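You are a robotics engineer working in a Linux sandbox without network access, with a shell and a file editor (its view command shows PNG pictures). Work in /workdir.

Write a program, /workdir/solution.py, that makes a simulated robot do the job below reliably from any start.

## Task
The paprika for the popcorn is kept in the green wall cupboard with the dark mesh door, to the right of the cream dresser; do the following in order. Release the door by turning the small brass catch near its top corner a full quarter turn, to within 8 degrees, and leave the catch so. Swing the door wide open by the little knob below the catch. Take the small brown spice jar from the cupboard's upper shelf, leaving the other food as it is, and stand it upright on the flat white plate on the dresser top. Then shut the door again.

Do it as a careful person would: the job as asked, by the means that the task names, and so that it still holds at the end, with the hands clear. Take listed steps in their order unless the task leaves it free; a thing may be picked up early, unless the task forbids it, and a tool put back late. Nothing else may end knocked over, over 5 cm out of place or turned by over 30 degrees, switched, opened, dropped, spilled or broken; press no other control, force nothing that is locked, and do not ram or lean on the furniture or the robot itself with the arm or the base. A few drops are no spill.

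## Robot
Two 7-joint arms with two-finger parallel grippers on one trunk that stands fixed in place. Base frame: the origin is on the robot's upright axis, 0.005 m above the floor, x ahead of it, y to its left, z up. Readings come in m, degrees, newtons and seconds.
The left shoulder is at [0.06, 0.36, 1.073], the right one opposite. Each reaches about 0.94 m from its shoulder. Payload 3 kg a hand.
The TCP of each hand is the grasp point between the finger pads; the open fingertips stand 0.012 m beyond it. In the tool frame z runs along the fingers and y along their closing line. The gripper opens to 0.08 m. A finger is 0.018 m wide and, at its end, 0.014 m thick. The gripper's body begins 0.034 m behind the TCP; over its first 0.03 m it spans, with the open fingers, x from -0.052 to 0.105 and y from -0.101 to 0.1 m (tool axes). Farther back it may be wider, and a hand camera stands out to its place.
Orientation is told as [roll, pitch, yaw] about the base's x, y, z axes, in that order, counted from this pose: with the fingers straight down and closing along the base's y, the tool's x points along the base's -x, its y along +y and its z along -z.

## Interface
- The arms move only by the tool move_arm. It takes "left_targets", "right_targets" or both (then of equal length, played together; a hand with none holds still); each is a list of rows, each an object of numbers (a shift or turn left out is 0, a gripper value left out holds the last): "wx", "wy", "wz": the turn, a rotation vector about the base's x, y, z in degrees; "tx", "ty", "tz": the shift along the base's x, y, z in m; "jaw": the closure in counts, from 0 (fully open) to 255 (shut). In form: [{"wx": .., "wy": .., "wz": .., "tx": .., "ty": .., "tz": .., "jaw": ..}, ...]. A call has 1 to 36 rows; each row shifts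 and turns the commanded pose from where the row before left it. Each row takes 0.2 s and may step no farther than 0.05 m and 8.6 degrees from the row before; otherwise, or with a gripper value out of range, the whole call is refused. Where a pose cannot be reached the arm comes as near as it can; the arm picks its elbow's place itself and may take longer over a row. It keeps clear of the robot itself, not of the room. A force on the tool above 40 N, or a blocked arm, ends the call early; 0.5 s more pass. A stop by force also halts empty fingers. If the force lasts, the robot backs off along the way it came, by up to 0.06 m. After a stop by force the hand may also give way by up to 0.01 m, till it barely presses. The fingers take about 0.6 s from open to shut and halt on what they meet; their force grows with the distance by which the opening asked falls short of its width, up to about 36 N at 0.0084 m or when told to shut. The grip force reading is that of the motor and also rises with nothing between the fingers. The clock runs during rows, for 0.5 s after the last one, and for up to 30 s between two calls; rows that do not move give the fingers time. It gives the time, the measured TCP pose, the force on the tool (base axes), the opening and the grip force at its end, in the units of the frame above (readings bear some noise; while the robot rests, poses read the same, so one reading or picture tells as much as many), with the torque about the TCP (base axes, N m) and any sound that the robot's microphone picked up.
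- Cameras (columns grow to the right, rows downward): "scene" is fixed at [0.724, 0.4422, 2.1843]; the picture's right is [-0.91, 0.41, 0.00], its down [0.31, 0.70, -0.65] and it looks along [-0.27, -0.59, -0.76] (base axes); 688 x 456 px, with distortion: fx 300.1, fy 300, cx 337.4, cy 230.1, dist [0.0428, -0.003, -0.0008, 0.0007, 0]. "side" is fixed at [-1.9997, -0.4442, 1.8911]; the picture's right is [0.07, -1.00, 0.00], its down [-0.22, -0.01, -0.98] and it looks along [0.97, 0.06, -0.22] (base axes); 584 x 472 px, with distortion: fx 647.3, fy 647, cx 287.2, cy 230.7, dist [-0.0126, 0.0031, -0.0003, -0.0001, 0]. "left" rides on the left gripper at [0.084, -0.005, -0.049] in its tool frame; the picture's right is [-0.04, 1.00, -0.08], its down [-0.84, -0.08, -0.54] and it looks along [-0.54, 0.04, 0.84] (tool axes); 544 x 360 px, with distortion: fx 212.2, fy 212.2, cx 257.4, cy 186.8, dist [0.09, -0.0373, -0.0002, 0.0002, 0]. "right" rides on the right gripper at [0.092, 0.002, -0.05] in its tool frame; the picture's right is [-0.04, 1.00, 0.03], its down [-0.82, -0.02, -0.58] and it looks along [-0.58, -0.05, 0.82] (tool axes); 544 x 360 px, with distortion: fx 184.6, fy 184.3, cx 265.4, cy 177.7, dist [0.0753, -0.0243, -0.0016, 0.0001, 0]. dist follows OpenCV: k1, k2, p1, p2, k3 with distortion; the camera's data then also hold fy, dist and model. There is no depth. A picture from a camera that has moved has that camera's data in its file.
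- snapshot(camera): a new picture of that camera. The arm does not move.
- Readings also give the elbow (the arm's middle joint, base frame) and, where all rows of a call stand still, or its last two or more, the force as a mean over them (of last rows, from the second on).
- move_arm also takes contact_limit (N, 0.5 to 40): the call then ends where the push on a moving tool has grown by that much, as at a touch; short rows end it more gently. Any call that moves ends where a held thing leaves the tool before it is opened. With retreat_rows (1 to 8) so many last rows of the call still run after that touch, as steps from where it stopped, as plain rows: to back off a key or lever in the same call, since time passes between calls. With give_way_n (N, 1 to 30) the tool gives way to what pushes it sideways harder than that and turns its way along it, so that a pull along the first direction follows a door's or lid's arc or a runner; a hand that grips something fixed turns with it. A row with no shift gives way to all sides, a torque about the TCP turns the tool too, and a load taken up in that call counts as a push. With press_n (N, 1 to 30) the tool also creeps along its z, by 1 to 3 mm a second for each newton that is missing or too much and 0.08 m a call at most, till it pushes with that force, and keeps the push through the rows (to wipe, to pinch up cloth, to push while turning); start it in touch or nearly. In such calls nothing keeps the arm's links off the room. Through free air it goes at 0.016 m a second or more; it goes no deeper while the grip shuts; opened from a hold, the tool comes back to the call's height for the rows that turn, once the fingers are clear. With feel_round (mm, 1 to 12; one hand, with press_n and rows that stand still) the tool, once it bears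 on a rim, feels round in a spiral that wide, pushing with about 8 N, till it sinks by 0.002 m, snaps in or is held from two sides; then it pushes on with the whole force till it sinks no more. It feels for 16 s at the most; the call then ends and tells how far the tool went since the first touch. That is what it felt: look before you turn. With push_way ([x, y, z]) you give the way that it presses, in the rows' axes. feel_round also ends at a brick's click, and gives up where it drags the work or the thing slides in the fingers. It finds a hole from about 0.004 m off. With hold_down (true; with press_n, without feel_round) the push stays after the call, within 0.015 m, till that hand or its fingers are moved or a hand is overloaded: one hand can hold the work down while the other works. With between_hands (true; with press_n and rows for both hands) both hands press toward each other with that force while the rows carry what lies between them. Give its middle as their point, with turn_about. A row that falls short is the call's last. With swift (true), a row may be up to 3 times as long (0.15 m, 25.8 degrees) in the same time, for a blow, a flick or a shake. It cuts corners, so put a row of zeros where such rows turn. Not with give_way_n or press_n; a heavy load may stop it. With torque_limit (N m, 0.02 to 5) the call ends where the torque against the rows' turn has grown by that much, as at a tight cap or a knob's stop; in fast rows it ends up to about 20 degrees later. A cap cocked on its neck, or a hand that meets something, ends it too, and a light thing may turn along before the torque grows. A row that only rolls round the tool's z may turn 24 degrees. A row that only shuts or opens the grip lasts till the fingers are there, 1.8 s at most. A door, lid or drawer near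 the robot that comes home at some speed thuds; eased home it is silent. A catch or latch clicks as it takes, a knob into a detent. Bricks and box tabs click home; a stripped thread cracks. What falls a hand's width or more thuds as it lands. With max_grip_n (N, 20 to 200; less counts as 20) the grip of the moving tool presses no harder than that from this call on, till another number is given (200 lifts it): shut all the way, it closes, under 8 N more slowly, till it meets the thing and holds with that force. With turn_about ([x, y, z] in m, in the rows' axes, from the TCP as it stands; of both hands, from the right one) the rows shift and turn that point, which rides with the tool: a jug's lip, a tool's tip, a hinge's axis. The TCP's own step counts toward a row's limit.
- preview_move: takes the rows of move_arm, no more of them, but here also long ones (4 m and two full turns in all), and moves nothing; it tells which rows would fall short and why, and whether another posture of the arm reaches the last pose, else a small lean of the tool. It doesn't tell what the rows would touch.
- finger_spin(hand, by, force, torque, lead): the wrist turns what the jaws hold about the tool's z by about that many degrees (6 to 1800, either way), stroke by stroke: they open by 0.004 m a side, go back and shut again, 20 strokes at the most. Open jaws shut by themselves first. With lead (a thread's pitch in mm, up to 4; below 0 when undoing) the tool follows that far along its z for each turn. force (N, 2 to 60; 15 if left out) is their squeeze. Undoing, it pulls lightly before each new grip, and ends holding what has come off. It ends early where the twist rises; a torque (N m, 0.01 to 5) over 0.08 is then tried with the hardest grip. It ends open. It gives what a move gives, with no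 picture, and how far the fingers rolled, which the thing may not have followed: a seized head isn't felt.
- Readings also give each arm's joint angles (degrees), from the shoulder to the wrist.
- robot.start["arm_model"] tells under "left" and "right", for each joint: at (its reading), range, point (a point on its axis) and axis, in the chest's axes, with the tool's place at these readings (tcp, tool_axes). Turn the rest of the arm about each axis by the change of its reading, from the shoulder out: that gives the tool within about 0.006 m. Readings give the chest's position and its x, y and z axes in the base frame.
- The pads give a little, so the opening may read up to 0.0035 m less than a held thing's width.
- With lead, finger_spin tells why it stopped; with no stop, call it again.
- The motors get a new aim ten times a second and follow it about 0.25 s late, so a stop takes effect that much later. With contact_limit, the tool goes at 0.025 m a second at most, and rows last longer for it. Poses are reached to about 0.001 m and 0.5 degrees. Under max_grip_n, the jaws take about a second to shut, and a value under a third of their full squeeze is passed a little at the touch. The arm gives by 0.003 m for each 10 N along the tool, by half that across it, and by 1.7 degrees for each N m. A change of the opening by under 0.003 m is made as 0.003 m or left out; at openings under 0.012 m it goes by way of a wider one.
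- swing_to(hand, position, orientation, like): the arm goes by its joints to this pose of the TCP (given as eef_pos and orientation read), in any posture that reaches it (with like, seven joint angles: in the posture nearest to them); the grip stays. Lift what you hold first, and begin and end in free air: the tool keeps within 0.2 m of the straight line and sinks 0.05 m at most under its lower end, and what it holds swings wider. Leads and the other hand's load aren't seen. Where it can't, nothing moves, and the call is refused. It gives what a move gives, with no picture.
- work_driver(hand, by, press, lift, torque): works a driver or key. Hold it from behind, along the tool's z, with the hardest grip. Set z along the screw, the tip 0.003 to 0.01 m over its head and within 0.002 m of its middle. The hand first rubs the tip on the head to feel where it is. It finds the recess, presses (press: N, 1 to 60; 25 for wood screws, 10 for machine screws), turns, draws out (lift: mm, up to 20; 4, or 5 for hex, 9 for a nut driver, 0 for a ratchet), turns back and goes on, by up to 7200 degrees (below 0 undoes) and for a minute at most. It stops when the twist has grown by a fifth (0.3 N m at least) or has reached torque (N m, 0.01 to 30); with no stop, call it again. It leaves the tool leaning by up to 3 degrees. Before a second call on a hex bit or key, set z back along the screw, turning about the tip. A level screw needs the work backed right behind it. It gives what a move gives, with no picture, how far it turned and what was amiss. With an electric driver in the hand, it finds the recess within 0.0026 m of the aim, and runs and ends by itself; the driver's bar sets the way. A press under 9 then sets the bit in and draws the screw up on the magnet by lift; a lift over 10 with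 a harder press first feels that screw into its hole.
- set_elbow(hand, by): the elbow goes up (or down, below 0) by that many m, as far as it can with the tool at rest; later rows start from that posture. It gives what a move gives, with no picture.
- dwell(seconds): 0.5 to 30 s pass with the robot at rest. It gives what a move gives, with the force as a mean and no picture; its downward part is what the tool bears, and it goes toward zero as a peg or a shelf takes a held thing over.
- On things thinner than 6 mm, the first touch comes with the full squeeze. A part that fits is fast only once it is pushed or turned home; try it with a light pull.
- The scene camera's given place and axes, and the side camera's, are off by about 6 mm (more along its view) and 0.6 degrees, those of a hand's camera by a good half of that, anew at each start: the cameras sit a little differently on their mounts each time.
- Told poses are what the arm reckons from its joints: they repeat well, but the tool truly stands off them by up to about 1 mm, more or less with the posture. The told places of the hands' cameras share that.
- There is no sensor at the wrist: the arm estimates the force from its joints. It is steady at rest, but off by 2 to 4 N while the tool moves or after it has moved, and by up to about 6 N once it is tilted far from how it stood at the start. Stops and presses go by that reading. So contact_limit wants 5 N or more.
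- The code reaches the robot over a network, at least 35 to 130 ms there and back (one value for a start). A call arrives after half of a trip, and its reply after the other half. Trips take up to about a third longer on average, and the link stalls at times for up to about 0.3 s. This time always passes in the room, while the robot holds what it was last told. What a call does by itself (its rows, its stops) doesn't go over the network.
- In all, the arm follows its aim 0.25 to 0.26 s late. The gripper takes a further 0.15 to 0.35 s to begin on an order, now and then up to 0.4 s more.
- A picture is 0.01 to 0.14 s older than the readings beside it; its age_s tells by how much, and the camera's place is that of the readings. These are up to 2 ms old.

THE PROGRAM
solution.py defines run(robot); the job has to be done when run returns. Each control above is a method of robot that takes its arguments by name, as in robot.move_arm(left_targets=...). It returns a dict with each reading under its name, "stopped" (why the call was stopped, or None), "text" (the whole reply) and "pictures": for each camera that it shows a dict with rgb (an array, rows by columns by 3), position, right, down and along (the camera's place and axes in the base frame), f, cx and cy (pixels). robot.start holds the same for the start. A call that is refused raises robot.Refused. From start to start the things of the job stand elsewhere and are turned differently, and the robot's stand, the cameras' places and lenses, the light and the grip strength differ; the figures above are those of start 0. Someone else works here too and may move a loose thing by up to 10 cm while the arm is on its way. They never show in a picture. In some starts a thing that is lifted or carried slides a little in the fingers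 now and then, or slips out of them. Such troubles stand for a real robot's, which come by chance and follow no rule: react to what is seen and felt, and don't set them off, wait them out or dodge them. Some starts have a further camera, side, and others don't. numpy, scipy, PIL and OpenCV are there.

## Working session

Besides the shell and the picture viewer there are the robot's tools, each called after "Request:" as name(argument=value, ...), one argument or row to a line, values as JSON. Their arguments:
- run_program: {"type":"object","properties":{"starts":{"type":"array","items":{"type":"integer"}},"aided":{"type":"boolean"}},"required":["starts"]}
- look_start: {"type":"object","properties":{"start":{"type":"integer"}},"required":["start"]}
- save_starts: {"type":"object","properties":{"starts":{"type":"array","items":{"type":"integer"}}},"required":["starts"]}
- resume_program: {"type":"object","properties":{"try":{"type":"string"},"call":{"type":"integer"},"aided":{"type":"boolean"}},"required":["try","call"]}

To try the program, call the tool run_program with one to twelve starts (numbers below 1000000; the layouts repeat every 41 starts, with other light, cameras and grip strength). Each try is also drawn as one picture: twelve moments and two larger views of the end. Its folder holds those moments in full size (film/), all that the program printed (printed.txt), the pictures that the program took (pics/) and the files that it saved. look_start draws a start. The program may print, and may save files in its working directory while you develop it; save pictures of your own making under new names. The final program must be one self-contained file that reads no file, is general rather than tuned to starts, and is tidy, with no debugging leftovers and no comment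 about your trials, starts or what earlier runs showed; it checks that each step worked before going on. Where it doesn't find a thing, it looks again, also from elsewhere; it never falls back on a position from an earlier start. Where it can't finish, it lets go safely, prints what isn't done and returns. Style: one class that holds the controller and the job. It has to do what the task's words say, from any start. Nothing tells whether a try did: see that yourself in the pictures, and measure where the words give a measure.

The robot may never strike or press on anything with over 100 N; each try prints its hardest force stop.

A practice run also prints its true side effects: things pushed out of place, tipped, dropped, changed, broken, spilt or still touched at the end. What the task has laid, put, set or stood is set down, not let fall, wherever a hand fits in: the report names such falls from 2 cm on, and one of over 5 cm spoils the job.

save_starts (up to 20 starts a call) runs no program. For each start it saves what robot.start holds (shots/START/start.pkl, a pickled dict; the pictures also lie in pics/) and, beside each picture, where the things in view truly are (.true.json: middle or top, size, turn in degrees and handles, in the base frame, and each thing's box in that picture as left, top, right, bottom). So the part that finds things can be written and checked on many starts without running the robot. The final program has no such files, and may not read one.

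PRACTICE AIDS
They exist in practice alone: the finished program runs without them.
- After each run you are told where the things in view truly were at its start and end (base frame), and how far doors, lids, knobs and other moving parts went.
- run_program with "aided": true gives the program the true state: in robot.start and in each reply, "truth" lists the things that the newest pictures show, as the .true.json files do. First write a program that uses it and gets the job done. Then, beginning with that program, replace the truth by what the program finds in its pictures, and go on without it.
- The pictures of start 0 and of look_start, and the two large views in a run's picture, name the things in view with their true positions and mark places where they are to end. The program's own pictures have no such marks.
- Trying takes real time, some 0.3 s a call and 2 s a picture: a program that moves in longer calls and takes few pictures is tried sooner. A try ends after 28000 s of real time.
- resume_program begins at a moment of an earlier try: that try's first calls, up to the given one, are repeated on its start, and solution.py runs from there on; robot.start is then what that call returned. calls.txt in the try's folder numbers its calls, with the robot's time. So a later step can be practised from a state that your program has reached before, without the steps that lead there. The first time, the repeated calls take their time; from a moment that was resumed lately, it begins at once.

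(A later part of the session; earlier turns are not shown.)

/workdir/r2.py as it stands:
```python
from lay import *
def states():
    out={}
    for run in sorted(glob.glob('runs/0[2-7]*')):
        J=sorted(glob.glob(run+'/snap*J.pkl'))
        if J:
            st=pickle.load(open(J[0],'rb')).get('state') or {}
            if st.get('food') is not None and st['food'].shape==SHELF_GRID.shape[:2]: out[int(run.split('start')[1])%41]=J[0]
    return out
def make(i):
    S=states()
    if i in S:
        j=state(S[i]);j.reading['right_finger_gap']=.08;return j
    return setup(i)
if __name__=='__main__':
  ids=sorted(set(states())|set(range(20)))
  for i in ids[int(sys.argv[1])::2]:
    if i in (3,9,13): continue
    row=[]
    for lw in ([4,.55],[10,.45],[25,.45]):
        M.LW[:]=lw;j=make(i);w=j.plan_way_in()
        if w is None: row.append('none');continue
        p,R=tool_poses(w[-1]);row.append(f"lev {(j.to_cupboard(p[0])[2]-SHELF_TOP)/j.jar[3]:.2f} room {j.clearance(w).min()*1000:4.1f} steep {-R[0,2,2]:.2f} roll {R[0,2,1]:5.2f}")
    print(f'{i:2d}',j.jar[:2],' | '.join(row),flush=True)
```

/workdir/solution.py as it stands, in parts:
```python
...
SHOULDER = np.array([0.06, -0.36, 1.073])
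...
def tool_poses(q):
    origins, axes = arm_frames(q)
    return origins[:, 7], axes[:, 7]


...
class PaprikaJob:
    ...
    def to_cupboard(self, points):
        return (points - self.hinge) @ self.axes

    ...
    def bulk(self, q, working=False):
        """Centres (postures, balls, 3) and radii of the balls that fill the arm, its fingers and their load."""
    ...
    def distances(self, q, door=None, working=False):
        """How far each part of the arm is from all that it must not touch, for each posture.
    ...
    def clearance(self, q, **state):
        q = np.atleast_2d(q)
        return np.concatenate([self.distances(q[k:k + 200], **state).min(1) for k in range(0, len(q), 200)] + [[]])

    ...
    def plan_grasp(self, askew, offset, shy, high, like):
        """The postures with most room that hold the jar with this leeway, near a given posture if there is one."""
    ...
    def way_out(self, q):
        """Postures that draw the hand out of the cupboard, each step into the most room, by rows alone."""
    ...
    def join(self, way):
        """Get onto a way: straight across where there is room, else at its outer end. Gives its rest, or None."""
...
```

Request:
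run_program(
  starts=[121,122,123,124,125,126,127,128,132,133,135,136],
)

```text
start 121: the program ran to its end; ended at 379 s after 142 calls; force stops 0; side effects: none; picture: runs/086_start121/film.png
truly, at the start (base frame, m): meat safe catch middle [0.655, -0.781, 1.494], turned to -0.0 degrees (shut 0.0, open 90.0); meat safe door middle [0.459, -0.798, 1.414], turned to 0.0 degrees (shut 0.0, open 105.0); spice jar middle [0.306, -0.937, 1.462], turned 46.0 degrees; enamel plate middle [0.698, 0.096, 0.864], turned -1.0 degrees; cheese wheel middle [0.351, -0.905, 1.248], turned 137.0 degrees; grater crank middle [0.728, 0.476, 0.942], turned to 0.0 degrees (shut 0.0, open 360.0); sandwich press lid middle [-0.067, -0.77, 0.937], turned to -0.0 degrees (shut 0.0, open 100.0)
truly, at the end (base frame, m): meat safe catch middle [0.67, -0.782, 1.509], turned to 90.0 degrees (shut 0.0, open 90.0); meat safe door middle [0.459, -0.798, 1.414], turned to -0.0 degrees (shut 0.0, open 105.0); spice jar middle [0.311, -1.019, 1.462], turned 27.0 degrees; enamel plate middle [0.698, 0.096, 0.864], turned -1.0 degrees; dry salami middle [0.536, -0.877, 1.444], turned -162.0 degrees; ham sandwich middle [0.571, -0.916, 1.227]; grater crank middle [0.728, 0.476, 0.942], turned to 0.0 degrees (shut 0.0, open 360.0); dry salami middle [0.546, -0.978, 1.444], turned 179.0 degrees; napkin ring drawer middle [0.959, -0.526, 1.31], slid to 0.0 (shut 0.0, open 0.122); tea ball drawer middle [0.957, -0.638, 1.31], slid to 0.0 (shut 0.0, open 0.122); cheese wheel middle [0.351, -0.905, 1.248], turned 137.0 degrees
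truly, parts that move: meat safe catch turns from 0 (shut) to 90 (open) degrees: -0 at the start, -0 to 90 on the way, 90 at the end; meat safe door turns from 0 (shut) to 105 (open) degrees: 0 at the start, 0 to 105 on the way, -0 at the end; grater crank turns from 0 (shut) to 360 (open) degrees: 0 at the start, 0 to 0 on the way, 0 at the end; sandwich press lid turns from 0 (shut) to 100 (open) degrees: -0 at the start, -0 to -0 on the way, -0 at the end; tea ball drawer slides from 0 (shut) to 122 (open) mm: 0 at the start, 0 to 0 on the way, 0 at the end; napkin ring drawer slides from 0 (shut) to 122 (open) mm: 0 at the start, 0 to 0 on the way, 0 at the end; calendar weekday dial turns from 0 (shut) to 270 (open) degrees: 84 at the start, 84 to 84 on the way, 84 at the end; calendar month dial turns from 0 (shut) to 308 (open) degrees: 291.1 at the start, 291.1 to 291.1 on the way, 291.1 at the end
Not done: stand the jar on the plate (the arm can't reach the jar without touching the cupboard).

start 122: the program ran to its end; ended at 526 s after 193 calls; force stops 0; side effects: none; picture: runs/086_start122/film.png
truly, at the start (base frame, m): meat safe catch middle [0.56, -0.839, 1.502], turned to -0.0 degrees (shut 0.0, open 90.0); meat safe door middle [0.364, -0.852, 1.421], turned to 0.0 degrees (shut 0.0, open 105.0); spice jar middle [0.213, -0.902, 1.467], turned 91.0 degrees; enamel plate middle [0.617, 0.037, 0.872], turned -2.0 degrees; grater crank middle [0.653, 0.416, 0.949], turned to 0.0 degrees (shut 0.0, open 360.0); lard pot middle [0.908, 0.452, 1.439], turned -92.0 degrees; lard pot lid middle [0.908, 0.452, 1.454], turned -92.0 degrees; cheese wheel middle [0.314, -1.024, 1.253], turned -147.0 degrees; sunflower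 oil bottle middle [0.923, 0.326, 1.558], turned -92.0 degrees; dry salami middle [0.475, -0.924, 1.45], turned 176.0 degrees
truly, at the end (base frame, m): meat safe catch middle [0.576, -0.84, 1.517], turned to 90.0 degrees (shut 0.0, open 90.0); meat safe door middle [0.364, -0.852, 1.421], turned to -0.0 degrees (shut 0.0, open 105.0); spice jar middle [0.621, 0.045, 0.903], turned -146.0 degrees; enamel plate middle [0.617, 0.037, 0.872], turned -2.0 degrees; dry salami middle [0.475, -0.924, 1.45], turned 176.0 degrees; grater crank middle [0.653, 0.416, 0.949], turned to 0.0 degrees (shut 0.0, open 360.0); lard pot middle [0.908, 0.452, 1.439], turned -92.0 degrees; lard pot lid middle [0.908, 0.452, 1.454], turned -92.0 degrees; dry salami middle [0.447, -1.027, 1.45], turned 178.0 degrees; ham sandwich middle [0.474, -0.973, 1.235]; sunflower oil bottle middle [0.923, 0.326, 1.558], turned -92.0 degrees; napkin ring drawer middle [0.868, -0.588, 1.318], slid to 0.0 (shut 0.0, open 0.122); tea ball drawer middle [0.864, -0.701, 1.318], slid to 0.0 (shut 0.0, open 0.122)
truly, parts that move: meat safe catch turns from 0 (shut) to 90 (open) degrees: -0 at the start, -0 to 90 on the way, 90 at the end; meat safe door turns from 0 (shut) to 105 (open) degrees: 0 at the start, 0 to 105 on the way, -0 at the end; grater crank turns from 0 (shut) to 360 (open) degrees: 0 at the start, 0 to 0 on the way, 0 at the end; dial scale pan slides from 0 (shut) to 30 (open) mm: 0 at the start, 0 to 0 on the way, 0 at the end; egg cup drawer slides from 0 (shut) to 122 (open) mm: 0 at the start, 0 to 0 on the way, 0 at the end; cake candle drawer slides from 0 (shut) to 122 (open) mm: 0 at the start, 0 to 0 on the way, 0 at the end; napkin ring drawer slides from 0 (shut)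 to 122 (open) mm: 0 at the start, 0 to 0 on the way, 0 at the end; biscuit drawer slides from 0 (shut) to 119 (open) mm: 0 at the start, 0 to 0 on the way, 0 at the end

start 123: the program ran to its end; ended at 315 s after 140 calls; force stops 0; side effects: none; picture: runs/086_start123/film.png
truly, at the start (base frame, m): meat safe catch middle [0.557, -0.83, 1.495], turned to -0.0 degrees (shut 0.0, open 90.0); meat safe door middle [0.36, -0.838, 1.415], turned to 0.0 degrees (shut 0.0, open 105.0); spice jar middle [0.334, -0.873, 1.464], turned -70.0 degrees; enamel plate middle [0.633, 0.046, 0.865], turned -3.0 degrees; cheese wheel middle [0.301, -0.924, 1.249], turned -172.0 degrees; grater crank middle [0.677, 0.424, 0.943], turned to 0.0 degrees (shut 0.0, open 360.0); dry salami middle [0.464, -0.905, 1.445], turned 174.0 degrees; sunflower oil bottle middle [0.945, 0.327, 1.552], turned -93.0 degrees; ham sandwich middle [0.467, -0.961, 1.228]
truly, at the end (base frame, m): meat safe catch middle [0.572, -0.831, 1.511], turned to 90.0 degrees (shut 0.0, open 90.0); meat safe door middle [0.36, -0.838, 1.415], turned to -0.0 degrees (shut 0.0, open 105.0); spice jar middle [0.623, 0.044, 0.9], turned 7.0 degrees; enamel plate middle [0.633, 0.046, 0.865], turned -3.0 degrees; dry salami middle [0.464, -0.905, 1.445], turned 174.0 degrees; dry salami middle [0.467, -0.988, 1.445], turned 179.0 degrees; grater crank middle [0.677, 0.424, 0.943], turned to 0.0 degrees (shut 0.0, open 360.0); cheese wheel middle [0.301, -0.924, 1.249], turned -172.0 degrees; ham sandwich middle [0.467, -0.961, 1.228]; napkin ring drawer middle [0.87, -0.586, 1.311], slid to 0.0 (shut 0.0, open 0.122); tea ball drawer middle [0.863, -0.698, 1.311], slid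 to 0.0 (shut 0.0, open 0.122); sunflower oil bottle middle [0.945, 0.327, 1.552], turned -93.0 degrees; enamel mug middle [0.816, -0.363, 1.435], turned -179.0 degrees
truly, parts that move: meat safe catch turns from 0 (shut) to 90 (open) degrees: -0 at the start, -0 to 90 on the way, 90 at the end; meat safe door turns from 0 (shut) to 105 (open) degrees: 0 at the start, 0 to 105 on the way, -0 at the end; grater crank turns from 0 (shut) to 360 (open) degrees: 0 at the start, 0 to 0 on the way, 0 at the end; dial scale pan slides from 0 (shut) to 30 (open) mm: 0 at the start, 0 to 0 on the way, 0 at the end; egg cup drawer slides from 0 (shut) to 122 (open) mm: 0 at the start, 0 to 0 on the way, 0 at the end; cake candle drawer slides from 0 (shut) to 122 (open) mm: 0 at the start, 0 to 0 on the way, 0 at the end; napkin ring drawer slides from 0 (shut) to 122 (open) mm: 0 at the start, 0 to 0 on the way, 0 at the end; tea ball drawer slides from 0 (shut) to 122 (open) mm: 0 at the start, 0 to 0 on the way, 0 at the end

start 124: the program ran to its end; ended at 437 s after 140 calls; force stops 0; side effects: none; picture: runs/086_start124/film.png
truly, at the start (base frame, m): meat safe catch middle [0.75, -0.761, 1.508], turned to -0.0 degrees (shut 0.0, open 90.0); meat safe door middle [0.557, -0.798, 1.428], turned to 0.0 degrees (shut 0.0, open 105.0); spice jar middle [0.446, -0.844, 1.477], turned -140.0 degrees; enamel plate middle [0.698, 0.116, 0.878], turned 5.0 degrees; cheese wheel middle [0.498, -0.979, 1.261], turned 171.0 degrees; grater crank middle [0.685, 0.497, 0.956], turned to 0.0 degrees (shut 0.0, open 360.0); sandwich press lid middle [0.032, -0.828, 0.951], turned to -0.0 degrees (shut 0.0, open 100.0); left shutter middle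 [0.089, -0.99, 1.658], turned to 166.0 degrees (shut 0.0, open 170.0); lard pot middle [0.935, 0.564, 1.446], turned -85.0 degrees; lard pot lid middle [0.935, 0.564, 1.461], turned -85.0 degrees; sandwich press plug middle [-0.022, -1.129, 1.148], turned -175.0 degrees
truly, at the end (base frame, m): meat safe catch middle [0.766, -0.759, 1.523], turned to 90.0 degrees (shut 0.0, open 90.0); meat safe door middle [0.557, -0.798, 1.428], turned to -0.0 degrees (shut 0.0, open 105.0); spice jar middle [0.407, -0.886, 1.477], turned -133.0 degrees; enamel plate middle [0.698, 0.116, 0.878], turned 5.0 degrees; dry salami middle [0.661, -0.859, 1.456], turned 158.0 degrees; grater crank middle [0.685, 0.497, 0.956], turned to 0.0 degrees (shut 0.0, open 360.0); dry salami middle [0.642, -0.954, 1.456], turned -177.0 degrees; ham sandwich middle [0.681, -0.904, 1.241]; napkin ring drawer middle [1.025, -0.473, 1.324], slid to 0.0 (shut 0.0, open 0.122); tea ball drawer middle [1.035, -0.586, 1.324], slid to 0.0 (shut 0.0, open 0.122); lard pot middle [0.935, 0.564, 1.446], turned -85.0 degrees; enamel mug middle [0.977, -0.278, 1.448], turned -91.0 degrees; lard pot lid middle [0.935, 0.564, 1.461], turned -85.0 degrees
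truly, parts that move: meat safe catch turns from 0 (shut) to 90 (open) degrees: -0 at the start, -0 to 90 on the way, 90 at the end; meat safe door turns from 0 (shut) to 105 (open) degrees: 0 at the start, 0 to 105 on the way, -0 at the end; grater crank turns from 0 (shut) to 360 (open) degrees: 0 at the start, 0 to 0 on the way, 0 at the end; sandwich press lid turns from 0 (shut) to 100 (open) degrees: -0 at the start, -0 to -0 on the way, -0 at the end; left shutter turns from 0 (shut) to 170 (open) degrees: 166 at the start, 166 to 166 on the way, 166 at the end; tea ball drawer slides from 0 (shut) to 122 (open) mm: 0 at the start, 0 to 0 on the way, 0 at the end; napkin ring drawer slides from 0 (shut) to 122 (open) mm: 0 at the start, 0 to 0 on the way, 0 at the end; toothpick drawer slides from 0 (shut) to 122 (open) mm: 0 at the start, 0 to 0 on the way, 0 at the end
Not done: stand the jar on the plate (the arm can't reach the jar without touching the cupboard).

start 125: the program ran to its end; ended at 364 s after 143 calls; force stops 0; side effects: none; picture: runs/086_start125/film.png
truly, at the start (base frame, m): meat safe catch middle [0.667, -0.707, 1.498], turned to -0.0 degrees (shut 0.0, open 90.0); meat safe door middle [0.474, -0.743, 1.417], turned to 0.0 degrees (shut 0.0, open 105.0); spice jar middle [0.34, -0.816, 1.466], turned -104.0 degrees; enamel plate middle [0.62, 0.17, 0.868], turned 5.0 degrees; dial scale pan middle [0.76, -0.39, 1.056], slid to 0.0 (shut 0.0, open 0.03); napkin ring drawer middle [0.943, -0.421, 1.314], slid to 0.0 (shut 0.0, open 0.122); cake candle drawer middle [0.925, -0.196, 1.314], slid to 0.0 (shut 0.0, open 0.122); mould drawer middle [0.898, 0.141, 1.314], slid to 0.0 (shut 0.0, open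 0.122); enamel mug middle [0.892, -0.19, 1.438], turned -154.0 degrees; lard pot middle [0.86, 0.616, 1.435], turned -85.0 degrees; enamel mug middle [0.869, 0.11, 1.438], turned -135.0 degrees; grater crank middle [0.61, 0.551, 0.945], turned to 0.0 degrees (shut 0.0, open 360.0); sunflower oil bottle middle [0.89, 0.493, 1.554], turned -85.0 degrees; lard pot lid middle [0.86, 0.616, 1.451], turned -85.0 degrees; tea ball drawer middle [0.952, -0.534, 1.314], slid to 0.0 (shut 0.0, open 0.122); dial scale middle [0.761, -0.39, 0.938], turned -85.0 degrees
truly, at the end (base frame, m): meat safe catch middle [0.682, -0.706, 1.513], turned to 90.0 degrees (shut 0.0, open 90.0); meat safe door middle [0.474, -0.743, 1.417], turned to -0.0 degrees (shut 0.0, open 105.0); spice jar middle [0.623, 0.168, 0.902], turned 31.0 degrees; enamel plate middle [0.62, 0.17, 0.868], turned 5.0 degrees; dry salami middle [0.549, -0.816, 1.447], turned 168.0 degrees; mould drawer middle [0.898, 0.141, 1.314], slid to 0.0 (shut 0.0, open 0.122); lard pot middle [0.86, 0.616, 1.435], turned -85.0 degrees; enamel mug middle [0.869, 0.11, 1.438], turned -135.0 degrees; grater crank middle [0.61, 0.551, 0.945], turned to 0.0 degrees (shut 0.0, open 360.0); sunflower oil bottle middle [0.89, 0.493, 1.554], turned -85.0 degrees; lard pot lid middle [0.86, 0.616, 1.451], turned -85.0 degrees; dry salami middle [0.578, -0.907, 1.447], turned -176.0 degrees; ham sandwich middle [0.597, -0.85, 1.231]; bench light switch middle [0.985, 0.31, 1.201], turned to 30.0 degrees (shut -30.0, open 30.0); napkin ring drawer middle [0.943, -0.421, 1.314], slid to 0.0 (shut 0.0, open 0.122); tea ball drawer middle [0.952, -0.534, 1.314], slid to 0.0 (shut 0.0, open 0.122)
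truly, parts that move: meat safe catch turns from 0 (shut) to 90 (open) degrees: -0 at the start, -0 to 90 on the way, 90 at the end; meat safe door turns from 0 (shut) to 105 (open) degrees: 0 at the start, 0 to 105 on the way, -0 at the end; dial scale pan slides from 0 (shut) to 30 (open) mm: 0 at the start, 0 to 0 on the way, 0 at the end; napkin ring drawer slides from 0 (shut) to 122 (open) mm: 0 at the start, 0 to 0 on the way, 0 at the end; cake candle drawer slides from 0 (shut) to 122 (open) mm: 0 at the start, 0 to 0 on the way, 0 at the end; mould drawer slides from 0 (shut) to 122 (open) mm: 0 at the start, 0 to 0 on the way, 0 at the end; grater crank turns from 0 (shut) to 360 (open) degrees: 0 at the start, 0 to 0 on the way, 0 at the end; tea ball drawer slides from 0 (shut) to 122 (open) mm: 0 at the start, 0 to 0 on the way, 0 at the end

start 126: the program ran to its end; ended at 319 s after 115 calls; force stops 0; side effects: none; picture: runs/086_start126/film.png
truly, at the start (base frame, m): meat safe catch middle [0.7, -0.809, 1.498], turned to -0.0 degrees (shut 0.0, open 90.0); meat safe door middle [0.505, -0.833, 1.418], turned to 0.0 degrees (shut 0.0, open 105.0); spice jar middle [0.467, -1.075, 1.465], turned 104.0 degrees; enamel plate middle [0.665, 0.092, 0.868], turned 180.0 degrees; cheese wheel middle [0.419, -0.96, 1.248], turned 170.0 degrees; grater crank middle [0.721, 0.45, 0.946], turned to 0.0 degrees (shut 0.0, open 360.0); dry salami middle [0.553, -0.914, 1.448], turned -161.0 degrees; sandwich press lid middle [-0.021, -0.828, 0.941], turned to -0.0 degrees (shut 0.0, open 100.0); left shutter middle [0.013, -0.967, 1.648], turned to 158.7 degrees (shut 0.0, open 170.0)
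truly, at the end (base frame, m): meat safe catch middle [0.716, -0.809, 1.514], turned to 90.0 degrees (shut 0.0, open 90.0); meat safe door middle [0.505, -0.833, 1.418], turned to -0.0 degrees (shut 0.0, open 105.0); spice jar middle [0.467, -1.075, 1.465], turned 104.0 degrees; enamel plate middle [0.665, 0.092, 0.868], turned 180.0 degrees; dry salami middle [0.553, -0.914, 1.448], turned -161.0 degrees; dry salami middle [0.611, -0.986, 1.448], turned -173.0 degrees; grater crank middle [0.721, 0.45, 0.946], turned to 0.0 degrees (shut 0.0, open 360.0); ham sandwich middle [0.622, -0.947, 1.231]; napkin ring drawer middle [0.994, -0.541, 1.314], slid to 0.0 (shut 0.0, open 0.122); tea ball drawer middle [0.996, -0.654, 1.314], slid to 0.0 (shut 0.0, open 0.122); cheese wheel middle [0.419, -0.96, 1.248], turned 170.0 degrees
truly, parts that move: meat safe catch turns from 0 (shut) to 90 (open) degrees: -0 at the start, -0 to 90 on the way, 90 at the end; meat safe door turns from 0 (shut) to 105 (open) degrees: 0 at the start, 0 to 105 on the way, -0 at the end; grater crank turns from 0 (shut) to 360 (open) degrees: 0 at the start, 0 to 0 on the way, 0 at the end; sandwich press lid turns from 0 (shut) to 100 (open) degrees: -0 at the start, -0 to -0 on the way, -0 at the end; left shutter turns from 0 (shut) to 170 (open) degrees: 158.7 at the start, 158.7 to 158.7 on the way, 158.7 at the end; tea ball drawer slides from 0 (shut) to 122 (open) mm: 0 at the start, 0 to 0 on the way, 0 at the end; napkin ring drawer slides from 0 (shut) to 122 (open) mm: 0 at the start, 0 to 0 on the way, 0 at the end; popcorn maker switch turns from -30 (shut) to 30 (open) degrees: -30 at the start, -30 to -30 on the way, -30 at the end
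Not done: stand the jar on the plate (the arm can't reach the jar without touching the cupboard).

start 127: the program ran to its end; ended at 408 s after 161 calls; force stops 0; side effects: none; picture: runs/086_start127/film.png
truly, at the start (base frame, m): meat safe catch middle [0.612, -0.878, 1.493], turned to -0.0 degrees (shut 0.0, open 90.0); meat safe door middle [0.415, -0.885, 1.412], turned to 0.0 degrees (shut 0.0, open 105.0); spice jar middle [0.358, -0.961, 1.459], turned 2.0 degrees; enamel plate middle [0.697, -0.003, 0.863], turned -4.0 degrees; cheese wheel middle [0.354, -1.078, 1.245], turned 178.0 degrees; grater crank middle [0.744, 0.374, 0.94], turned to 0.0 degrees (shut 0.0, open 360.0); dry salami middle [0.52, -0.973, 1.441], turned 156.0 degrees; ham sandwich middle [0.521, -1.008, 1.226]; dry salami middle [0.474, -1.046, 1.441], turned 174.0 degrees; lard pot middle [1.001, 0.402, 1.43], turned -94.0 degrees
truly, at the end (base frame, m): meat safe catch middle [0.627, -0.879, 1.508], turned to 90.0 degrees (shut 0.0, open 90.0); meat safe door middle [0.415, -0.885, 1.412], turned to 0.0 degrees (shut 0.0, open 105.0); spice jar middle [0.695, -0.004, 0.895], turned 78.0 degrees; enamel plate middle [0.697, -0.003, 0.863], turned -4.0 degrees; dry salami middle [0.52, -0.973, 1.441], turned 156.0 degrees; dry salami middle [0.473, -1.046, 1.441], turned 174.0 degrees; grater crank middle [0.744, 0.374, 0.94], turned to 0.0 degrees (shut 0.0, open 360.0); ham sandwich middle [0.521, -1.008, 1.226]; napkin ring drawer middle [0.928, -0.637, 1.309], slid to 0.0 (shut 0.0, open 0.122); tea ball drawer middle [0.92, -0.749, 1.309], slid to 0.0 (shut 0.0, open 0.122); lard pot middle [1.001, 0.402, 1.43], turned -94.0 degrees
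truly, parts that move: meat safe catch turns from 0 (shut) to 90 (open) degrees: -0 at the start, -0 to 90 on the way, 90 at the end; meat safe door turns from 0 (shut) to 105 (open) degrees: 0 at the start, 0 to 105 on the way, 0 at the end; grater crank turns from 0 (shut) to 360 (open) degrees: 0 at the start, 0 to 0 on the way, 0 at the end; tea ball drawer slides from 0 (shut) to 122 (open) mm: 0 at the start, 0 to 0 on the way, 0 at the end; napkin ring drawer slides from 0 (shut) to 122 (open) mm: 0 at the start, 0 to 0 on the way, 0 at the end; calendar weekday dial turns from 0 (shut) to 270 (open) degrees: 136.8 at the start, 136.8 to 136.8 on the way, 136.8 at the end; toothpick drawer slides from 0 (shut) to 122 (open) mm: 0 at the start, 0 to 0 on the way, 0 at the end; cake candle drawer slides from 0 (shut) to 122 (open) mm: 0 at the start, 0 to 0 on the way, 0 at the end

start 128: the program ran to its end; ended at 372 s after 163 calls; force stops 0; side effects: none; picture: runs/086_start128/film.png
truly, at the start (base frame, m): meat safe catch middle [0.693, -0.77, 1.491], turned to -0.0 degrees (shut 0.0, open 90.0); meat safe door middle [0.499, -0.804, 1.41], turned to 0.0 degrees (shut 0.0, open 105.0); spice jar middle [0.472, -0.929, 1.46], turned 107.0 degrees; enamel plate middle [0.634, 0.036, 0.861], turned -85.0 degrees; grater crank middle [0.656, 0.488, 0.938], turned to 0.0 degrees (shut 0.0, open 360.0); lard pot middle [0.906, 0.549, 1.428], turned -86.0 degrees; lard pot lid middle [0.906, 0.549, 1.444], turned -86.0 degrees; sunflower oil bottle middle [0.934, 0.426, 1.547], turned -86.0 degrees; sandwich press lid middle [-0.027, -0.822, 0.934], turned to -0.0 degrees (shut 0.0, open 100.0)
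truly, at the end (base frame, m): meat safe catch middle [0.708, -0.769, 1.506], turned to 90.0 degrees (shut 0.0, open 90.0); meat safe door middle [0.499, -0.804, 1.41], turned to 0.0 degrees (shut 0.0, open 105.0); spice jar middle [0.625, 0.033, 0.896], turned 173.0 degrees; enamel plate middle [0.634, 0.036, 0.861], turned -85.0 degrees; dry salami middle [0.613, -0.873, 1.44], turned 157.0 degrees; dry salami middle [0.607, -0.961, 1.44], turned 175.0 degrees; grater crank middle [0.656, 0.488, 0.938], turned to 0.0 degrees (shut 0.0, open 360.0); lard pot middle [0.906, 0.549, 1.428], turned -86.0 degrees; lard pot lid middle [0.906, 0.549, 1.444], turned -86.0 degrees; ham sandwich middle [0.62, -0.912, 1.224]; sunflower oil bottle middle [0.934, 0.426, 1.547], turned -86.0 degrees; napkin ring drawer middle [0.973, -0.489, 1.307], slid to 0.0 (shut 0.0, open 0.122); tea ball drawer middle [0.981, -0.602, 1.307], slid to 0.0 (shut 0.0, open 0.122)
truly, parts that move: meat safe catch turns from 0 (shut) to 90 (open) degrees: -0 at the start, -0 to 90 on the way, 90 at the end; meat safe door turns from 0 (shut) to 105 (open) degrees: 0 at the start, 0 to 105 on the way, 0 at the end; grater crank turns from 0 (shut) to 360 (open) degrees: 0 at the start, 0 to 0 on the way, 0 at the end; sandwich press lid turns from 0 (shut) to 100 (open) degrees: -0 at the start, -0 to -0 on the way, -0 at the end; tea ball drawer slides from 0 (shut) to 122 (open) mm: 0 at the start, 0 to 0 on the way, 0 at the end; napkin ring drawer slides from 0 (shut) to 122 (open) mm: 0 at the start, 0 to 0 on the way, 0 at the end; calendar weekday dial turns from 0 (shut) to 270 (open) degrees: 229.8 at the start, 229.8 to 229.8 on the way, 229.8 at the end; egg cup drawer slides from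 0 (shut) to 122 (open) mm: 0 at the start, 0 to 0 on the way, 0 at the end

start 132: the program ran to its end; ended at 289 s after 119 calls; force stops 0; side effects: none; picture: runs/086_start132/film.png
truly, at the start (base frame, m): meat safe catch middle [0.75, -0.701, 1.491], turned to -0.0 degrees (shut 0.0, open 90.0); meat safe door middle [0.558, -0.745, 1.411], turned to 0.0 degrees (shut 0.0, open 105.0); spice jar middle [0.54, -0.983, 1.455], turned 93.0 degrees; enamel plate middle [0.672, 0.174, 0.861], turned 7.0 degrees; cheese wheel middle [0.477, -0.869, 1.242], turned 150.0 degrees; sandwich press lid middle [0.034, -0.789, 0.934], turned to -0.0 degrees (shut 0.0, open 100.0); grater crank middle [0.649, 0.553, 0.939], turned to 0.0 degrees (shut 0.0, open 360.0); mould drawer middle [0.951, 0.154, 1.307], slid to 0.0 (shut 0.0, open 0.122); lard pot middle [0.896, 0.627, 1.429], turned -83.0 degrees; left shutter middle [0.081, -0.924, 1.641], turned to 158.6 degrees (shut 0.0, open 170.0); enamel mug middle [0.923, 0.122, 1.431], turned -133.0 degrees; lard pot lid middle [0.896, 0.627, 1.444], turned -83.0 degrees; sunflower oil bottle middle [0.931, 0.506, 1.548], turned -83.0 degrees
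truly, at the end (base frame, m): meat safe catch middle [0.766, -0.7, 1.506], turned to 90.0 degrees (shut 0.0, open 90.0); meat safe door middle [0.558, -0.745, 1.411], turned to 0.0 degrees (shut 0.0, open 105.0); spice jar middle [0.54, -0.983, 1.455], turned 93.0 degrees; enamel plate middle [0.672, 0.174, 0.861], turned 7.0 degrees; dry salami middle [0.621, -0.84, 1.44], turned -168.0 degrees; dry salami middle [0.669, -0.911, 1.44], turned -173.0 degrees; ham sandwich middle [0.685, -0.847, 1.224]; grater crank middle [0.649, 0.553, 0.939], turned to 0.0 degrees (shut 0.0, open 360.0); napkin ring drawer middle [1.016, -0.406, 1.307], slid to 0.0 (shut 0.0, open 0.122); tea ball drawer middle [1.029, -0.518, 1.307], slid to 0.0 (shut 0.0, open 0.122); mould drawer middle [0.951, 0.154, 1.307], slid to 0.0 (shut 0.0, open 0.122); lard pot middle [0.896, 0.627, 1.429], turned -83.0 degrees; enamel mug middle [0.923, 0.122, 1.431], turned -133.0 degrees; lard pot lid middle [0.896, 0.627, 1.444], turned -83.0 degrees; cheese wheel middle [0.477, -0.869, 1.242], turned 150.0 degrees; sunflower oil bottle middle [0.931, 0.506, 1.548], turned -83.0 degrees
truly, parts that move: meat safe catch turns from 0 (shut) to 90 (open) degrees: -0 at the start, -0 to 90 on the way, 90 at the end; meat safe door turns from 0 (shut) to 105 (open) degrees: 0 at the start, 0 to 105 on the way, 0 at the end; sandwich press lid turns from 0 (shut) to 100 (open) degrees: -0 at the start, -0 to -0 on the way, -0 at the end; grater crank turns from 0 (shut) to 360 (open) degrees: 0 at the start, 0 to 0 on the way, 0 at the end; mould drawer slides from 0 (shut) to 122 (open) mm: 0 at the start, 0 to 0 on the way, 0 at the end; left shutter turns from 0 (shut) to 170 (open) degrees: 158.6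 at the start, 158.6 to 158.6 on the way, 158.6 at the end; tea ball drawer slides from 0 (shut) to 122 (open) mm: 0 at the start, 0 to 0 on the way, 0 at the end; napkin ring drawer slides from 0 (shut) to 122 (open) mm: 0 at the start, 0 to 0 on the way, 0 at the end
Not done: stand the jar on the plate (the arm can't reach the jar without touching the cupboard).

start 133: the program ran to its end; ended at 464 s after 198 calls; force stops 0; side effects: none; picture: runs/086_start133/film.png
truly, at the start (base frame, m): meat safe catch middle [0.608, -0.809, 1.495], turned to -0.0 degrees (shut 0.0, open 90.0); meat safe door middle [0.411, -0.815, 1.415], turned to 0.0 degrees (shut 0.0, open 105.0); spice jar middle [0.317, -0.988, 1.464], turned 125.0 degrees; enamel plate middle [0.663, 0.107, 0.865], turned -4.0 degrees; cheese wheel middle [0.308, -0.917, 1.249], turned 156.0 degrees; grater crank middle [0.746, 0.442, 0.943], turned to 0.0 degrees (shut 0.0, open 360.0); dry salami middle [0.443, -0.918, 1.445], turned 176.0 degrees
truly, at the end (base frame, m): meat safe catch middle [0.623, -0.811, 1.51], turned to 90.0 degrees (shut 0.0, open 90.0); meat safe door middle [0.411, -0.815, 1.415], turned to 0.0 degrees (shut 0.0, open 105.0); spice jar middle [0.66, 0.109, 0.9], turned -155.0 degrees; enamel plate middle [0.663, 0.107, 0.865], turned -4.0 degrees; dry salami middle [0.443, -0.918, 1.445], turned 176.0 degrees; dry salami middle [0.489, -0.993, 1.445], turned 176.0 degrees; ham sandwich middle [0.516, -0.94, 1.228]; grater crank middle [0.746, 0.442, 0.943], turned to 0.0 degrees (shut 0.0, open 360.0); napkin ring drawer middle [0.925, -0.57, 1.311], slid to 0.0 (shut 0.0, open 0.122); tea ball drawer middle [0.917, -0.683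, 1.311], slid to 0.0 (shut 0.0, open 0.122); cheese wheel middle [0.308, -0.917, 1.249], turned 156.0 degrees; egg cup drawer middle [0.934, -0.458, 1.311], slid to 0.0 (shut 0.0, open 0.122)
truly, parts that move: meat safe catch turns from 0 (shut) to 90 (open) degrees: -0 at the start, -0 to 90 on the way, 90 at the end; meat safe door turns from 0 (shut) to 105 (open) degrees: 0 at the start, 0 to 105 on the way, 0 at the end; grater crank turns from 0 (shut) to 360 (open) degrees: 0 at the start, 0 to 0 on the way, 0 at the end; dial scale pan slides from 0 (shut) to 30 (open) mm: 0 at the start, 0 to 0 on the way, 0 at the end; tea ball drawer slides from 0 (shut) to 122 (open) mm: 0 at the start, 0 to 0 on the way, 0 at the end; napkin ring drawer slides from 0 (shut) to 122 (open) mm: 0 at the start, 0 to 0 on the way, 0 at the end; calendar weekday dial turns from 0 (shut) to 270 (open) degrees: 177.4 at the start, 177.4 to 177.4 on the way, 177.4 at the end; calendar month dial turns from 0 (shut) to 308 (open) degrees: 150.8 at the start, 150.8 to 150.8 on the way, 150.8 at the end

start 135: the program ran to its end; ended at 394 s after 156 calls; force stops 0; side effects: none; picture: runs/086_start135/film.png
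truly, at the start (base frame, m): meat safe catch middle [0.606, -0.805, 1.491], turned to -0.0 degrees (shut 0.0, open 90.0); meat safe door middle [0.411, -0.83, 1.411], turned to 0.0 degrees (shut 0.0, open 105.0); spice jar middle [0.314, -0.908, 1.456], turned -161.0 degrees; enamel plate middle [0.608, 0.073, 0.861], turned 1.0 degrees; lard pot lid middle [0.873, 0.505, 1.444], turned -89.0 degrees; cheese wheel middle [0.37, -0.948, 1.242], turned 151.0 degrees; grater crank middle [0.62, 0.454, 0.939], turned to 0.0 degrees (shut 0.0, open 360.0); sunflower oil bottle middle [0.896, 0.38, 1.548], turned -89.0 degrees
truly, at the end (base frame, m): meat safe catch middle [0.621, -0.805, 1.507], turned to 90.0 degrees (shut 0.0, open 90.0); meat safe door middle [0.411, -0.83, 1.411], turned to -0.0 degrees (shut 0.0, open 105.0); spice jar middle [0.608, 0.079, 0.892], turned -34.0 degrees; enamel plate middle [0.608, 0.073, 0.861], turned 1.0 degrees; dry salami middle [0.537, -0.906, 1.441], turned 163.0 degrees; lard pot lid middle [0.873, 0.505, 1.444], turned -89.0 degrees; grater crank middle [0.62, 0.454, 0.939], turned to 0.0 degrees (shut 0.0, open 360.0); sunflower oil bottle middle [0.896, 0.38, 1.548], turned -89.0 degrees; dry salami middle [0.506, -1.007, 1.441], turned -178.0 degrees; ham sandwich middle [0.528, -0.944, 1.224]; napkin ring drawer middle [0.898, -0.536, 1.307], slid to 0.0 (shut 0.0, open 0.122); tea ball drawer middle [0.9, -0.648, 1.307], slid to 0.0 (shut 0.0, open 0.122); cheese wheel middle [0.37, -0.948, 1.242], turned 151.0 degrees
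truly, parts that move: meat safe catch turns from 0 (shut) to 90 (open) degrees: -0 at the start, -0 to 90 on the way, 90 at the end; meat safe door turns from 0 (shut) to 105 (open) degrees: 0 at the start, 0 to 105 on the way, -0 at the end; grater crank turns from 0 (shut) to 360 (open) degrees: 0 at the start, 0 to 0 on the way, 0 at the end; dial scale pan slides from 0 (shut) to 30 (open) mm: 0 at the start, 0 to 0 on the way, 0 at the end; egg cup drawer slides from 0 (shut) to 122 (open) mm: 0 at the start, 0 to 0 on the way, 0 at the end; tea ball drawer slides from 0 (shut) to 122 (open) mm: 0 at the start, 0 to 0 on the way, 0 at the end; napkin ring drawer slides from 0 (shut) to 122 (open) mm: 0 at the start, 0 to 0 on the way, 0 at the end; calendar weekday dial turns from 0 (shut) to 270 (open) degrees: 224.2 at the start, 224.2 to 224.2 on the way, 224.2 at the end

start 136: the program ran to its end; ended at 330 s after 118 calls; force stops 0; side effects: none; picture: runs/086_start136/film.png
truly, at the start (base frame, m): meat safe catch middle [0.765, -0.735, 1.507], turned to -0.0 degrees (shut 0.0, open 90.0); meat safe door middle [0.573, -0.777, 1.426], turned to 0.0 degrees (shut 0.0, open 105.0); spice jar middle [0.451, -0.957, 1.476], turned -19.0 degrees; enamel plate middle [0.693, 0.14, 0.877], turned 6.0 degrees; grater crank middle [0.672, 0.52, 0.954], turned to 0.0 degrees (shut 0.0, open 360.0); sandwich press lid middle [0.049, -0.819, 0.95], turned to -0.0 degrees (shut 0.0, open 100.0); left shutter middle [0.066, -0.917, 1.657], turned to 146.9 degrees (shut 0.0, open 170.0)
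truly, at the end (base frame, m): meat safe catch middle [0.781, -0.734, 1.522], turned to 90.0 degrees (shut 0.0, open 90.0); meat safe door middle [0.573, -0.777, 1.426], turned to -0.0 degrees (shut 0.0, open 105.0); spice jar middle [0.451, -0.957, 1.476], turned -19.0 degrees; enamel plate middle [0.693, 0.14, 0.877], turned 6.0 degrees; dry salami middle [0.705, -0.848, 1.456], turned 166.0 degrees; grater crank middle [0.672, 0.52, 0.954], turned to 0.0 degrees (shut 0.0, open 360.0); dry salami middle [0.682, -0.938, 1.456], turned -174.0 degrees; ham sandwich middle [0.7, -0.88, 1.24]; napkin ring drawer middle [1.033, -0.442, 1.323], slid to 0.0 (shut 0.0, open 0.122); tea ball drawer middle [1.046, -0.554, 1.323], slid to 0.0 (shut 0.0, open 0.122)
truly, parts that move: meat safe catch turns from 0 (shut) to 90 (open) degrees: -0 at the start, -0 to 90 on the way, 90 at the end; meat safe door turns from 0 (shut) to 105 (open) degrees: 0 at the start, 0 to 105 on the way, -0 at the end; grater crank turns from 0 (shut) to 360 (open) degrees: 0 at the start, 0 to 0 on the way, 0 at the end; sandwich press lid turns from 0 (shut) to 100 (open) degrees: -0 at the start, -0 to -0 on the way, -0 at the end; left shutter turns from 0 (shut) to 170 (open) degrees: 146.9 at the start, 146.9 to 146.9 on the way, 146.9 at the end; tea ball drawer slides from 0 (shut) to 122 (open) mm: 0 at the start, 0 to 0 on the way, 0 at the end; napkin ring drawer slides from 0 (shut) to 122 (open) mm: 0 at the start, 0 to 0 on the way, 0 at the end; egg cup drawer slides from 0 (shut) to 122 (open) mm: 0 at the start, 0 to 0 on the way, 0 at the end
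Not done: stand the jar on the plate (the arm can't reach the jar without touching the cupboard).
```

```bash
cd /workdir; cmp solution.py final_v7.py && echo SAME; export OMP_NUM_THREADS=1 OPENBLAS_NUM_THREADS=1
cat > r6.py <<'E'
from r2 import *
def case(n):
    if n in(3,9,13): return make(n)
    if n==124:
        j=make(1);j.jar=j.jar.copy();j.jar[:2]=((np.array([.407,-.886,1.477])-j.true[0])@j.true[1])[:2];return j
    if n==121:
        j=make(39);j.jar=j.jar.copy();j.jar[:2]=[.054,-.232];return j
def binding(j,q):
    p,r=j.bulk(q);d=j.distances(q)[0];P=j.to_cupboard(p)[0];fr=np.r_[j.ball_frame,[8]*30]
    return '; '.join((f'f{fr[k]} {P[k]}' if k<len(P) else f'extra{k-len(P)}')+f' {d[k]*1000:.1f}' for k in np.argsort(d)[:6])
if __name__=='__main__':
  for n in map(int,sys.argv[1:]):
    j=case(n);print('==',n,j.jar,'shoulder',j.to_cupboard(SHOULDER))
    for lee in [(0.5,.016,.007,.8),(0.5,.016,.007,.95),(0.75,.018,.007,.95),(0.75,.018,.009,1.0)]:
        g=j.plan_grasp(*lee,None)
        if not g: print(lee,'none');continue
        q=max(g,key=lambda q:j.clearance(q)[0]);R=j.axes.T@tool_poses(q)[1][0]
        print(lee,f'room {j.clearance(q)[0]*1000:.1f} way {j.clearance(j.way_out(q)).min()*1000:.1f} z{R[:,2]} roll {R[2,1]:.2f} q{np.degrees(q).round()}\n     ',binding(j,q),flush=True)
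E
(timeout 560 python r6.py 3 9 124 > r2a.txt 2>&1 &  timeout 560 python r6.py 13 121 > r2b.txt 2>&1; wait); cat r2a.txt r2b.txt
```

```text
SAME
== 3 [ 0.153 -0.25   0.021  0.078] shoulder [-0.24   0.473 -0.125]
(0.5, 0.016, 0.007, 0.8) room -28.8 way -28.8 z[ 0.238 -0.908 -0.344] roll -0.45 q[ 153.  -68.   61.   50.  100.   56. -159.]
      f5 [ 0.081 -0.026  0.248] -28.8; f2 [-0.026  0.273  0.02 ] -28.6; f3 [-0.027  0.284  0.036] -26.9; f5 [ 0.098 -0.022  0.251] -26.5; f2 [-0.03   0.296  0.006] -25.9; f7 [ 0.048 -0.204  0.228] -24.3
(0.5, 0.016, 0.007, 0.95) room -31.2 way -31.2 z[ 0.468 -0.824 -0.32 ] roll -0.25 q[ 153.  -69.   61.   51.  117.   59. -188.]
      f5 [ 0.077 -0.03   0.246] -31.2; f2 [-0.027  0.271  0.019] -30.2; f3 [-0.028  0.283  0.036] -28.3; f2 [-0.031  0.295  0.005] -27.3; f2 [-0.025  0.241 -0.023] -24.9; f5 [ 0.092 -0.024  0.252] -24.8
(0.75, 0.018, 0.007, 0.95) room -31.8 way -40.7 z[ 0.485 -0.775 -0.404] roll -0.37 q[  97.  -52. -100.   34.  -73.   51. -144.]
      f5 [ 0.028 -0.069  0.267] -31.8; f4 [-0.039  0.082  0.177] -31.2; f5 [ 0.042 -0.059  0.264] -30.9; f4 [ 0.101 -0.014  0.249] -29.4; f4 [-0.003  0.082  0.196] -28.5; f4 [0.    0.071 0.175] -28.4
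(0.75, 0.018, 0.009, 1.0) room -29.4 way -29.4 z[ 0.468 -0.821 -0.328] roll -0.24 q[ 153.  -69.   61.   51.  117.   59. -188.]
      f5 [ 0.077 -0.028  0.248] -29.4; f2 [-0.026  0.273  0.02 ] -28.4; f3 [-0.027  0.284  0.036] -26.4; f2 [-0.029  0.296  0.005] -25.6; f2 [-0.023  0.243 -0.023] -24.0; f5 [ 0.092 -0.021  0.254] -23.0
== 9 [ 0.15  -0.244  0.019  0.072] shoulder [-0.255  0.431 -0.118]
(0.5, 0.016, 0.007, 0.8) room -12.9 way -12.9 z[ 0.388 -0.843 -0.373] roll -0.19 q[ -12.   72. -125.   62.  111.   64. -187.]
      f5 [ 0.085 -0.02   0.264] -12.9; f2 [-0.012  0.29   0.001] -10.9; f2 [-0.02   0.312 -0.014] -10.3; f2 [-0.005  0.268  0.016] -9.2; f2 [-0.013  0.26  -0.03 ] -9.0; f2 [-0.002  0.236 -0.024] -8.7
(0.5, 0.016, 0.007, 0.95) room -11.0 way -11.0 z[ 0.193 -0.894 -0.404] roll -0.39 q[ -12.   72. -126.   62.   98.   64. -162.]
      f5 [ 0.086 -0.017  0.266] -11.0; f2 [-0.012  0.291  0.   ] -9.7; f2 [-0.019  0.313 -0.015] -9.1; f5 [ 0.103 -0.014  0.268] -8.7; f2 [-0.004  0.269  0.016] -7.9; f2 [-0.012  0.261 -0.03 ] -7.7
(0.75, 0.018, 0.007, 0.95) room -11.1 way -11.1 z[ 0.195 -0.894 -0.403] roll -0.39 q[ -12.   72. -126.   62.   99.   64. -163.]
      f5 [ 0.086 -0.017  0.266] -11.1; f2 [-0.012  0.291  0.   ] -9.7; f2 [-0.019  0.313 -0.015] -9.1; f5 [ 0.103 -0.014  0.268] -8.7; f2 [-0.004  0.269  0.016] -7.9; f2 [-0.012  0.261 -0.03 ] -7.7
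(0.75, 0.018, 0.009, 1.0) room -11.7 way -11.7 z[ 0.388 -0.843 -0.373] roll -0.18 q[ -12.   72. -126.   62.  112.   65. -187.]
      f5 [ 0.086 -0.018  0.265] -11.7; f2 [-0.012  0.291  0.   ] -9.7; f2 [-0.019  0.313 -0.015] -9.1; f2 [-0.012  0.261 -0.03 ] -7.9; f2 [-0.004  0.269  0.016] -7.9; f2 [-0.001  0.236 -0.024] -7.6
== 124 [ 0.039 -0.084  0.023  0.084] shoulder [-0.262  0.47  -0.135]
(0.5, 0.016, 0.007, 0.8) room -6.7 way -6.7 z[-0.794 -0.584 -0.166] roll -0.20 q[ -14.   75. -137.   48.   38.   89. -124.]
      f8 [ 0.022 -0.057  0.267] -6.7; f8 [ 0.031 -0.05   0.265] -6.2; f8 [ 0.024 -0.058  0.261] -6.0; f2 [-0.007  0.313 -0.004] 0.1; f2 [-0.011  0.275 -0.038] 0.7; f2 [-0.016  0.333 -0.022] 1.4
(0.5, 0.016, 0.007, 0.95) room 3.9 way 3.9 z[-0.821 -0.565  0.076] roll 0.50 q[  -9.   73. -126.   53.   13.   76. -159.]
      f8 [ 0.035 -0.058  0.331] 3.9; f8 [ 0.025 -0.063  0.329] 5.7; f7 [ 0.187 -0.08   0.262] 6.7; f5 [0.212 0.013 0.293] 7.7; f5 [ 0.189 -0.003  0.295] 8.2; f8 [ 0.027 -0.066  0.334] 10.7
(0.75, 0.018, 0.007, 0.95) room 9.1 way 9.1 z[-0.799 -0.599  0.058] roll 0.56 q[  -7.   71. -123.   55.   11.   73. -162.]
      f7 [ 0.184 -0.077  0.26 ] 9.1; f8 [ 0.024 -0.07   0.332] 9.5; f7 [ 0.154 -0.109  0.257] 10.3; f8 [ 0.034 -0.064  0.334] 10.8; f8 [ 0.042 -0.055  0.335] 11.2; f5 [ 0.184 -0.002  0.298] 13.3
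(0.75, 0.018, 0.009, 1.0) room 10.2 way 10.2 z[-0.781 -0.622  0.06 ] roll 0.60 q[  -8.   73. -127.   57.   17.   71. -167.]
      f7 [ 0.183 -0.072  0.261] 10.2; f8 [ 0.025 -0.072  0.338] 11.2; f4 [0.201 0.033 0.179] 11.8; f7 [ 0.154 -0.105  0.258] 12.5; f8 [ 0.042 -0.056  0.341] 12.9; f8 [ 0.034 -0.066  0.34 ] 14.3
== 13 [ 0.053 -0.175  0.022  0.082] shoulder [-0.268  0.461 -0.134]
(0.5, 0.016, 0.007, 0.8) room -4.9 way -4.9 z[-0.55  -0.835  0.008] roll 0.37 q[  -3.   66. -112.   64.   14.   49. -151.]
      f4 [0.153 0.015 0.183] -4.9; f7 [ 0.021 -0.09   0.307] -4.4; f5 [0.138 0.026 0.206] -2.9; f4 [0.168 0.005 0.161] -2.7; f3 [-0.025  0.37   0.074] -2.2; f7 [ 0.102 -0.114  0.24 ] -0.6
(0.5, 0.016, 0.007, 0.95) room -5.8 way -5.8 z[-0.547 -0.837  0.   ] roll -0.06 q[  -3.   67. -113.   63.   16.   50. -126.]
      f4 [0.157 0.014 0.183] -5.8; f7 [ 0.021 -0.09   0.285] -4.9; f5 [0.141 0.024 0.206] -4.4; f4 [0.172 0.004 0.161] -3.5; f3 [-0.025  0.367  0.072] -3.2; f7 [ 0.022 -0.091  0.267] -3.1
(0.75, 0.018, 0.007, 0.95) room -5.7 way -5.7 z[-0.54  -0.842 -0.001] roll -0.00 q[  -3.   67. -112.   63.   16.   50. -130.]
      f4 [0.157 0.014 0.183] -5.7; f5 [0.14  0.024 0.206] -4.3; f7 [ 0.021 -0.091  0.29 ] -4.0; f7 [ 0.021 -0.091  0.272] -4.0; f4 [0.172 0.004 0.161] -3.2; f3 [-0.025  0.367  0.073] -3.1
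(0.75, 0.018, 0.009, 1.0) room -4.5 way -4.5 z[-0.537 -0.844  0.   ] roll -0.00 q[  -3.   67. -113.   63.   16.   50. -130.]
      f4 [0.157 0.016 0.183] -4.5; f7 [ 0.022 -0.089  0.291] -2.7; f7 [ 0.022 -0.089  0.273] -2.6; f5 [0.141 0.026 0.206] -2.5; f4 [0.172 0.006 0.162] -1.9; f3 [-0.024  0.369  0.073] -1.8
== 121 [ 0.054 -0.232  0.022  0.08 ] shoulder [-0.213  0.418 -0.122]
(0.5, 0.016, 0.007, 0.8) room -29.7 way -30.8 z[-0.49  -0.778 -0.394] roll -0.14 q[ -23.   64. -119.   51.   45.   72. -138.]
      f4 [ 0.208 -0.05   0.249] -29.7; f4 [ 0.208 -0.039  0.214] -29.6; f4 [ 0.226 -0.021  0.233] -23.9; f7 [ 0.012 -0.155  0.291] -22.3; f4 [ 0.202 -0.022  0.204] -20.2; f1 [-0.045  0.353 -0.035] -17.3
(0.5, 0.016, 0.007, 0.95) room -20.1 way -20.1 z[-0.412 -0.808 -0.421] roll 0.50 q[ 156.  -67.   53.   51.   60.   76. -187.]
      f5 [ 0.177 -0.026  0.398] -20.1; f4 [ 0.212 -0.034  0.274] -19.2; f4 [ 0.208 -0.01   0.227] -19.2; f7 [ 0.014 -0.171  0.35 ] -19.1; f4 [ 0.214 -0.026  0.238] -18.8; f8 [ 0.03  -0.223  0.312] -12.9
(0.75, 0.018, 0.007, 0.95) room -16.0 way -16.0 z[-0.312 -0.805 -0.505] roll -0.48 q[ -19.   65. -122.   58.   60.   73. -127.]
      f4 [ 0.205 -0.022  0.241] -16.0; f5 [ 0.146 -0.033  0.394] -15.9; f7 [ 0.016 -0.149  0.255] -14.6; f4 [ 0.2   -0.005  0.23 ] -14.1; f7 [ 0.023 -0.195  0.361] -13.0; f8 [ 0.036 -0.211  0.24 ] -12.6
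(0.75, 0.018, 0.009, 1.0) room -29.8 way -29.8 z[-0.481 -0.78  -0.4  ] roll -0.06 q[ -22.   63. -116.   50.   43.   72. -142.]
      f4 [ 0.209 -0.049  0.249] -29.8; f4 [ 0.208 -0.038  0.214] -29.7; f4 [ 0.226 -0.02   0.233] -23.5; f1 [-0.047  0.355 -0.03 ] -21.8; f4 [ 0.202 -0.02   0.205] -20.7; f7 [ 0.013 -0.159  0.297] -20.2
```

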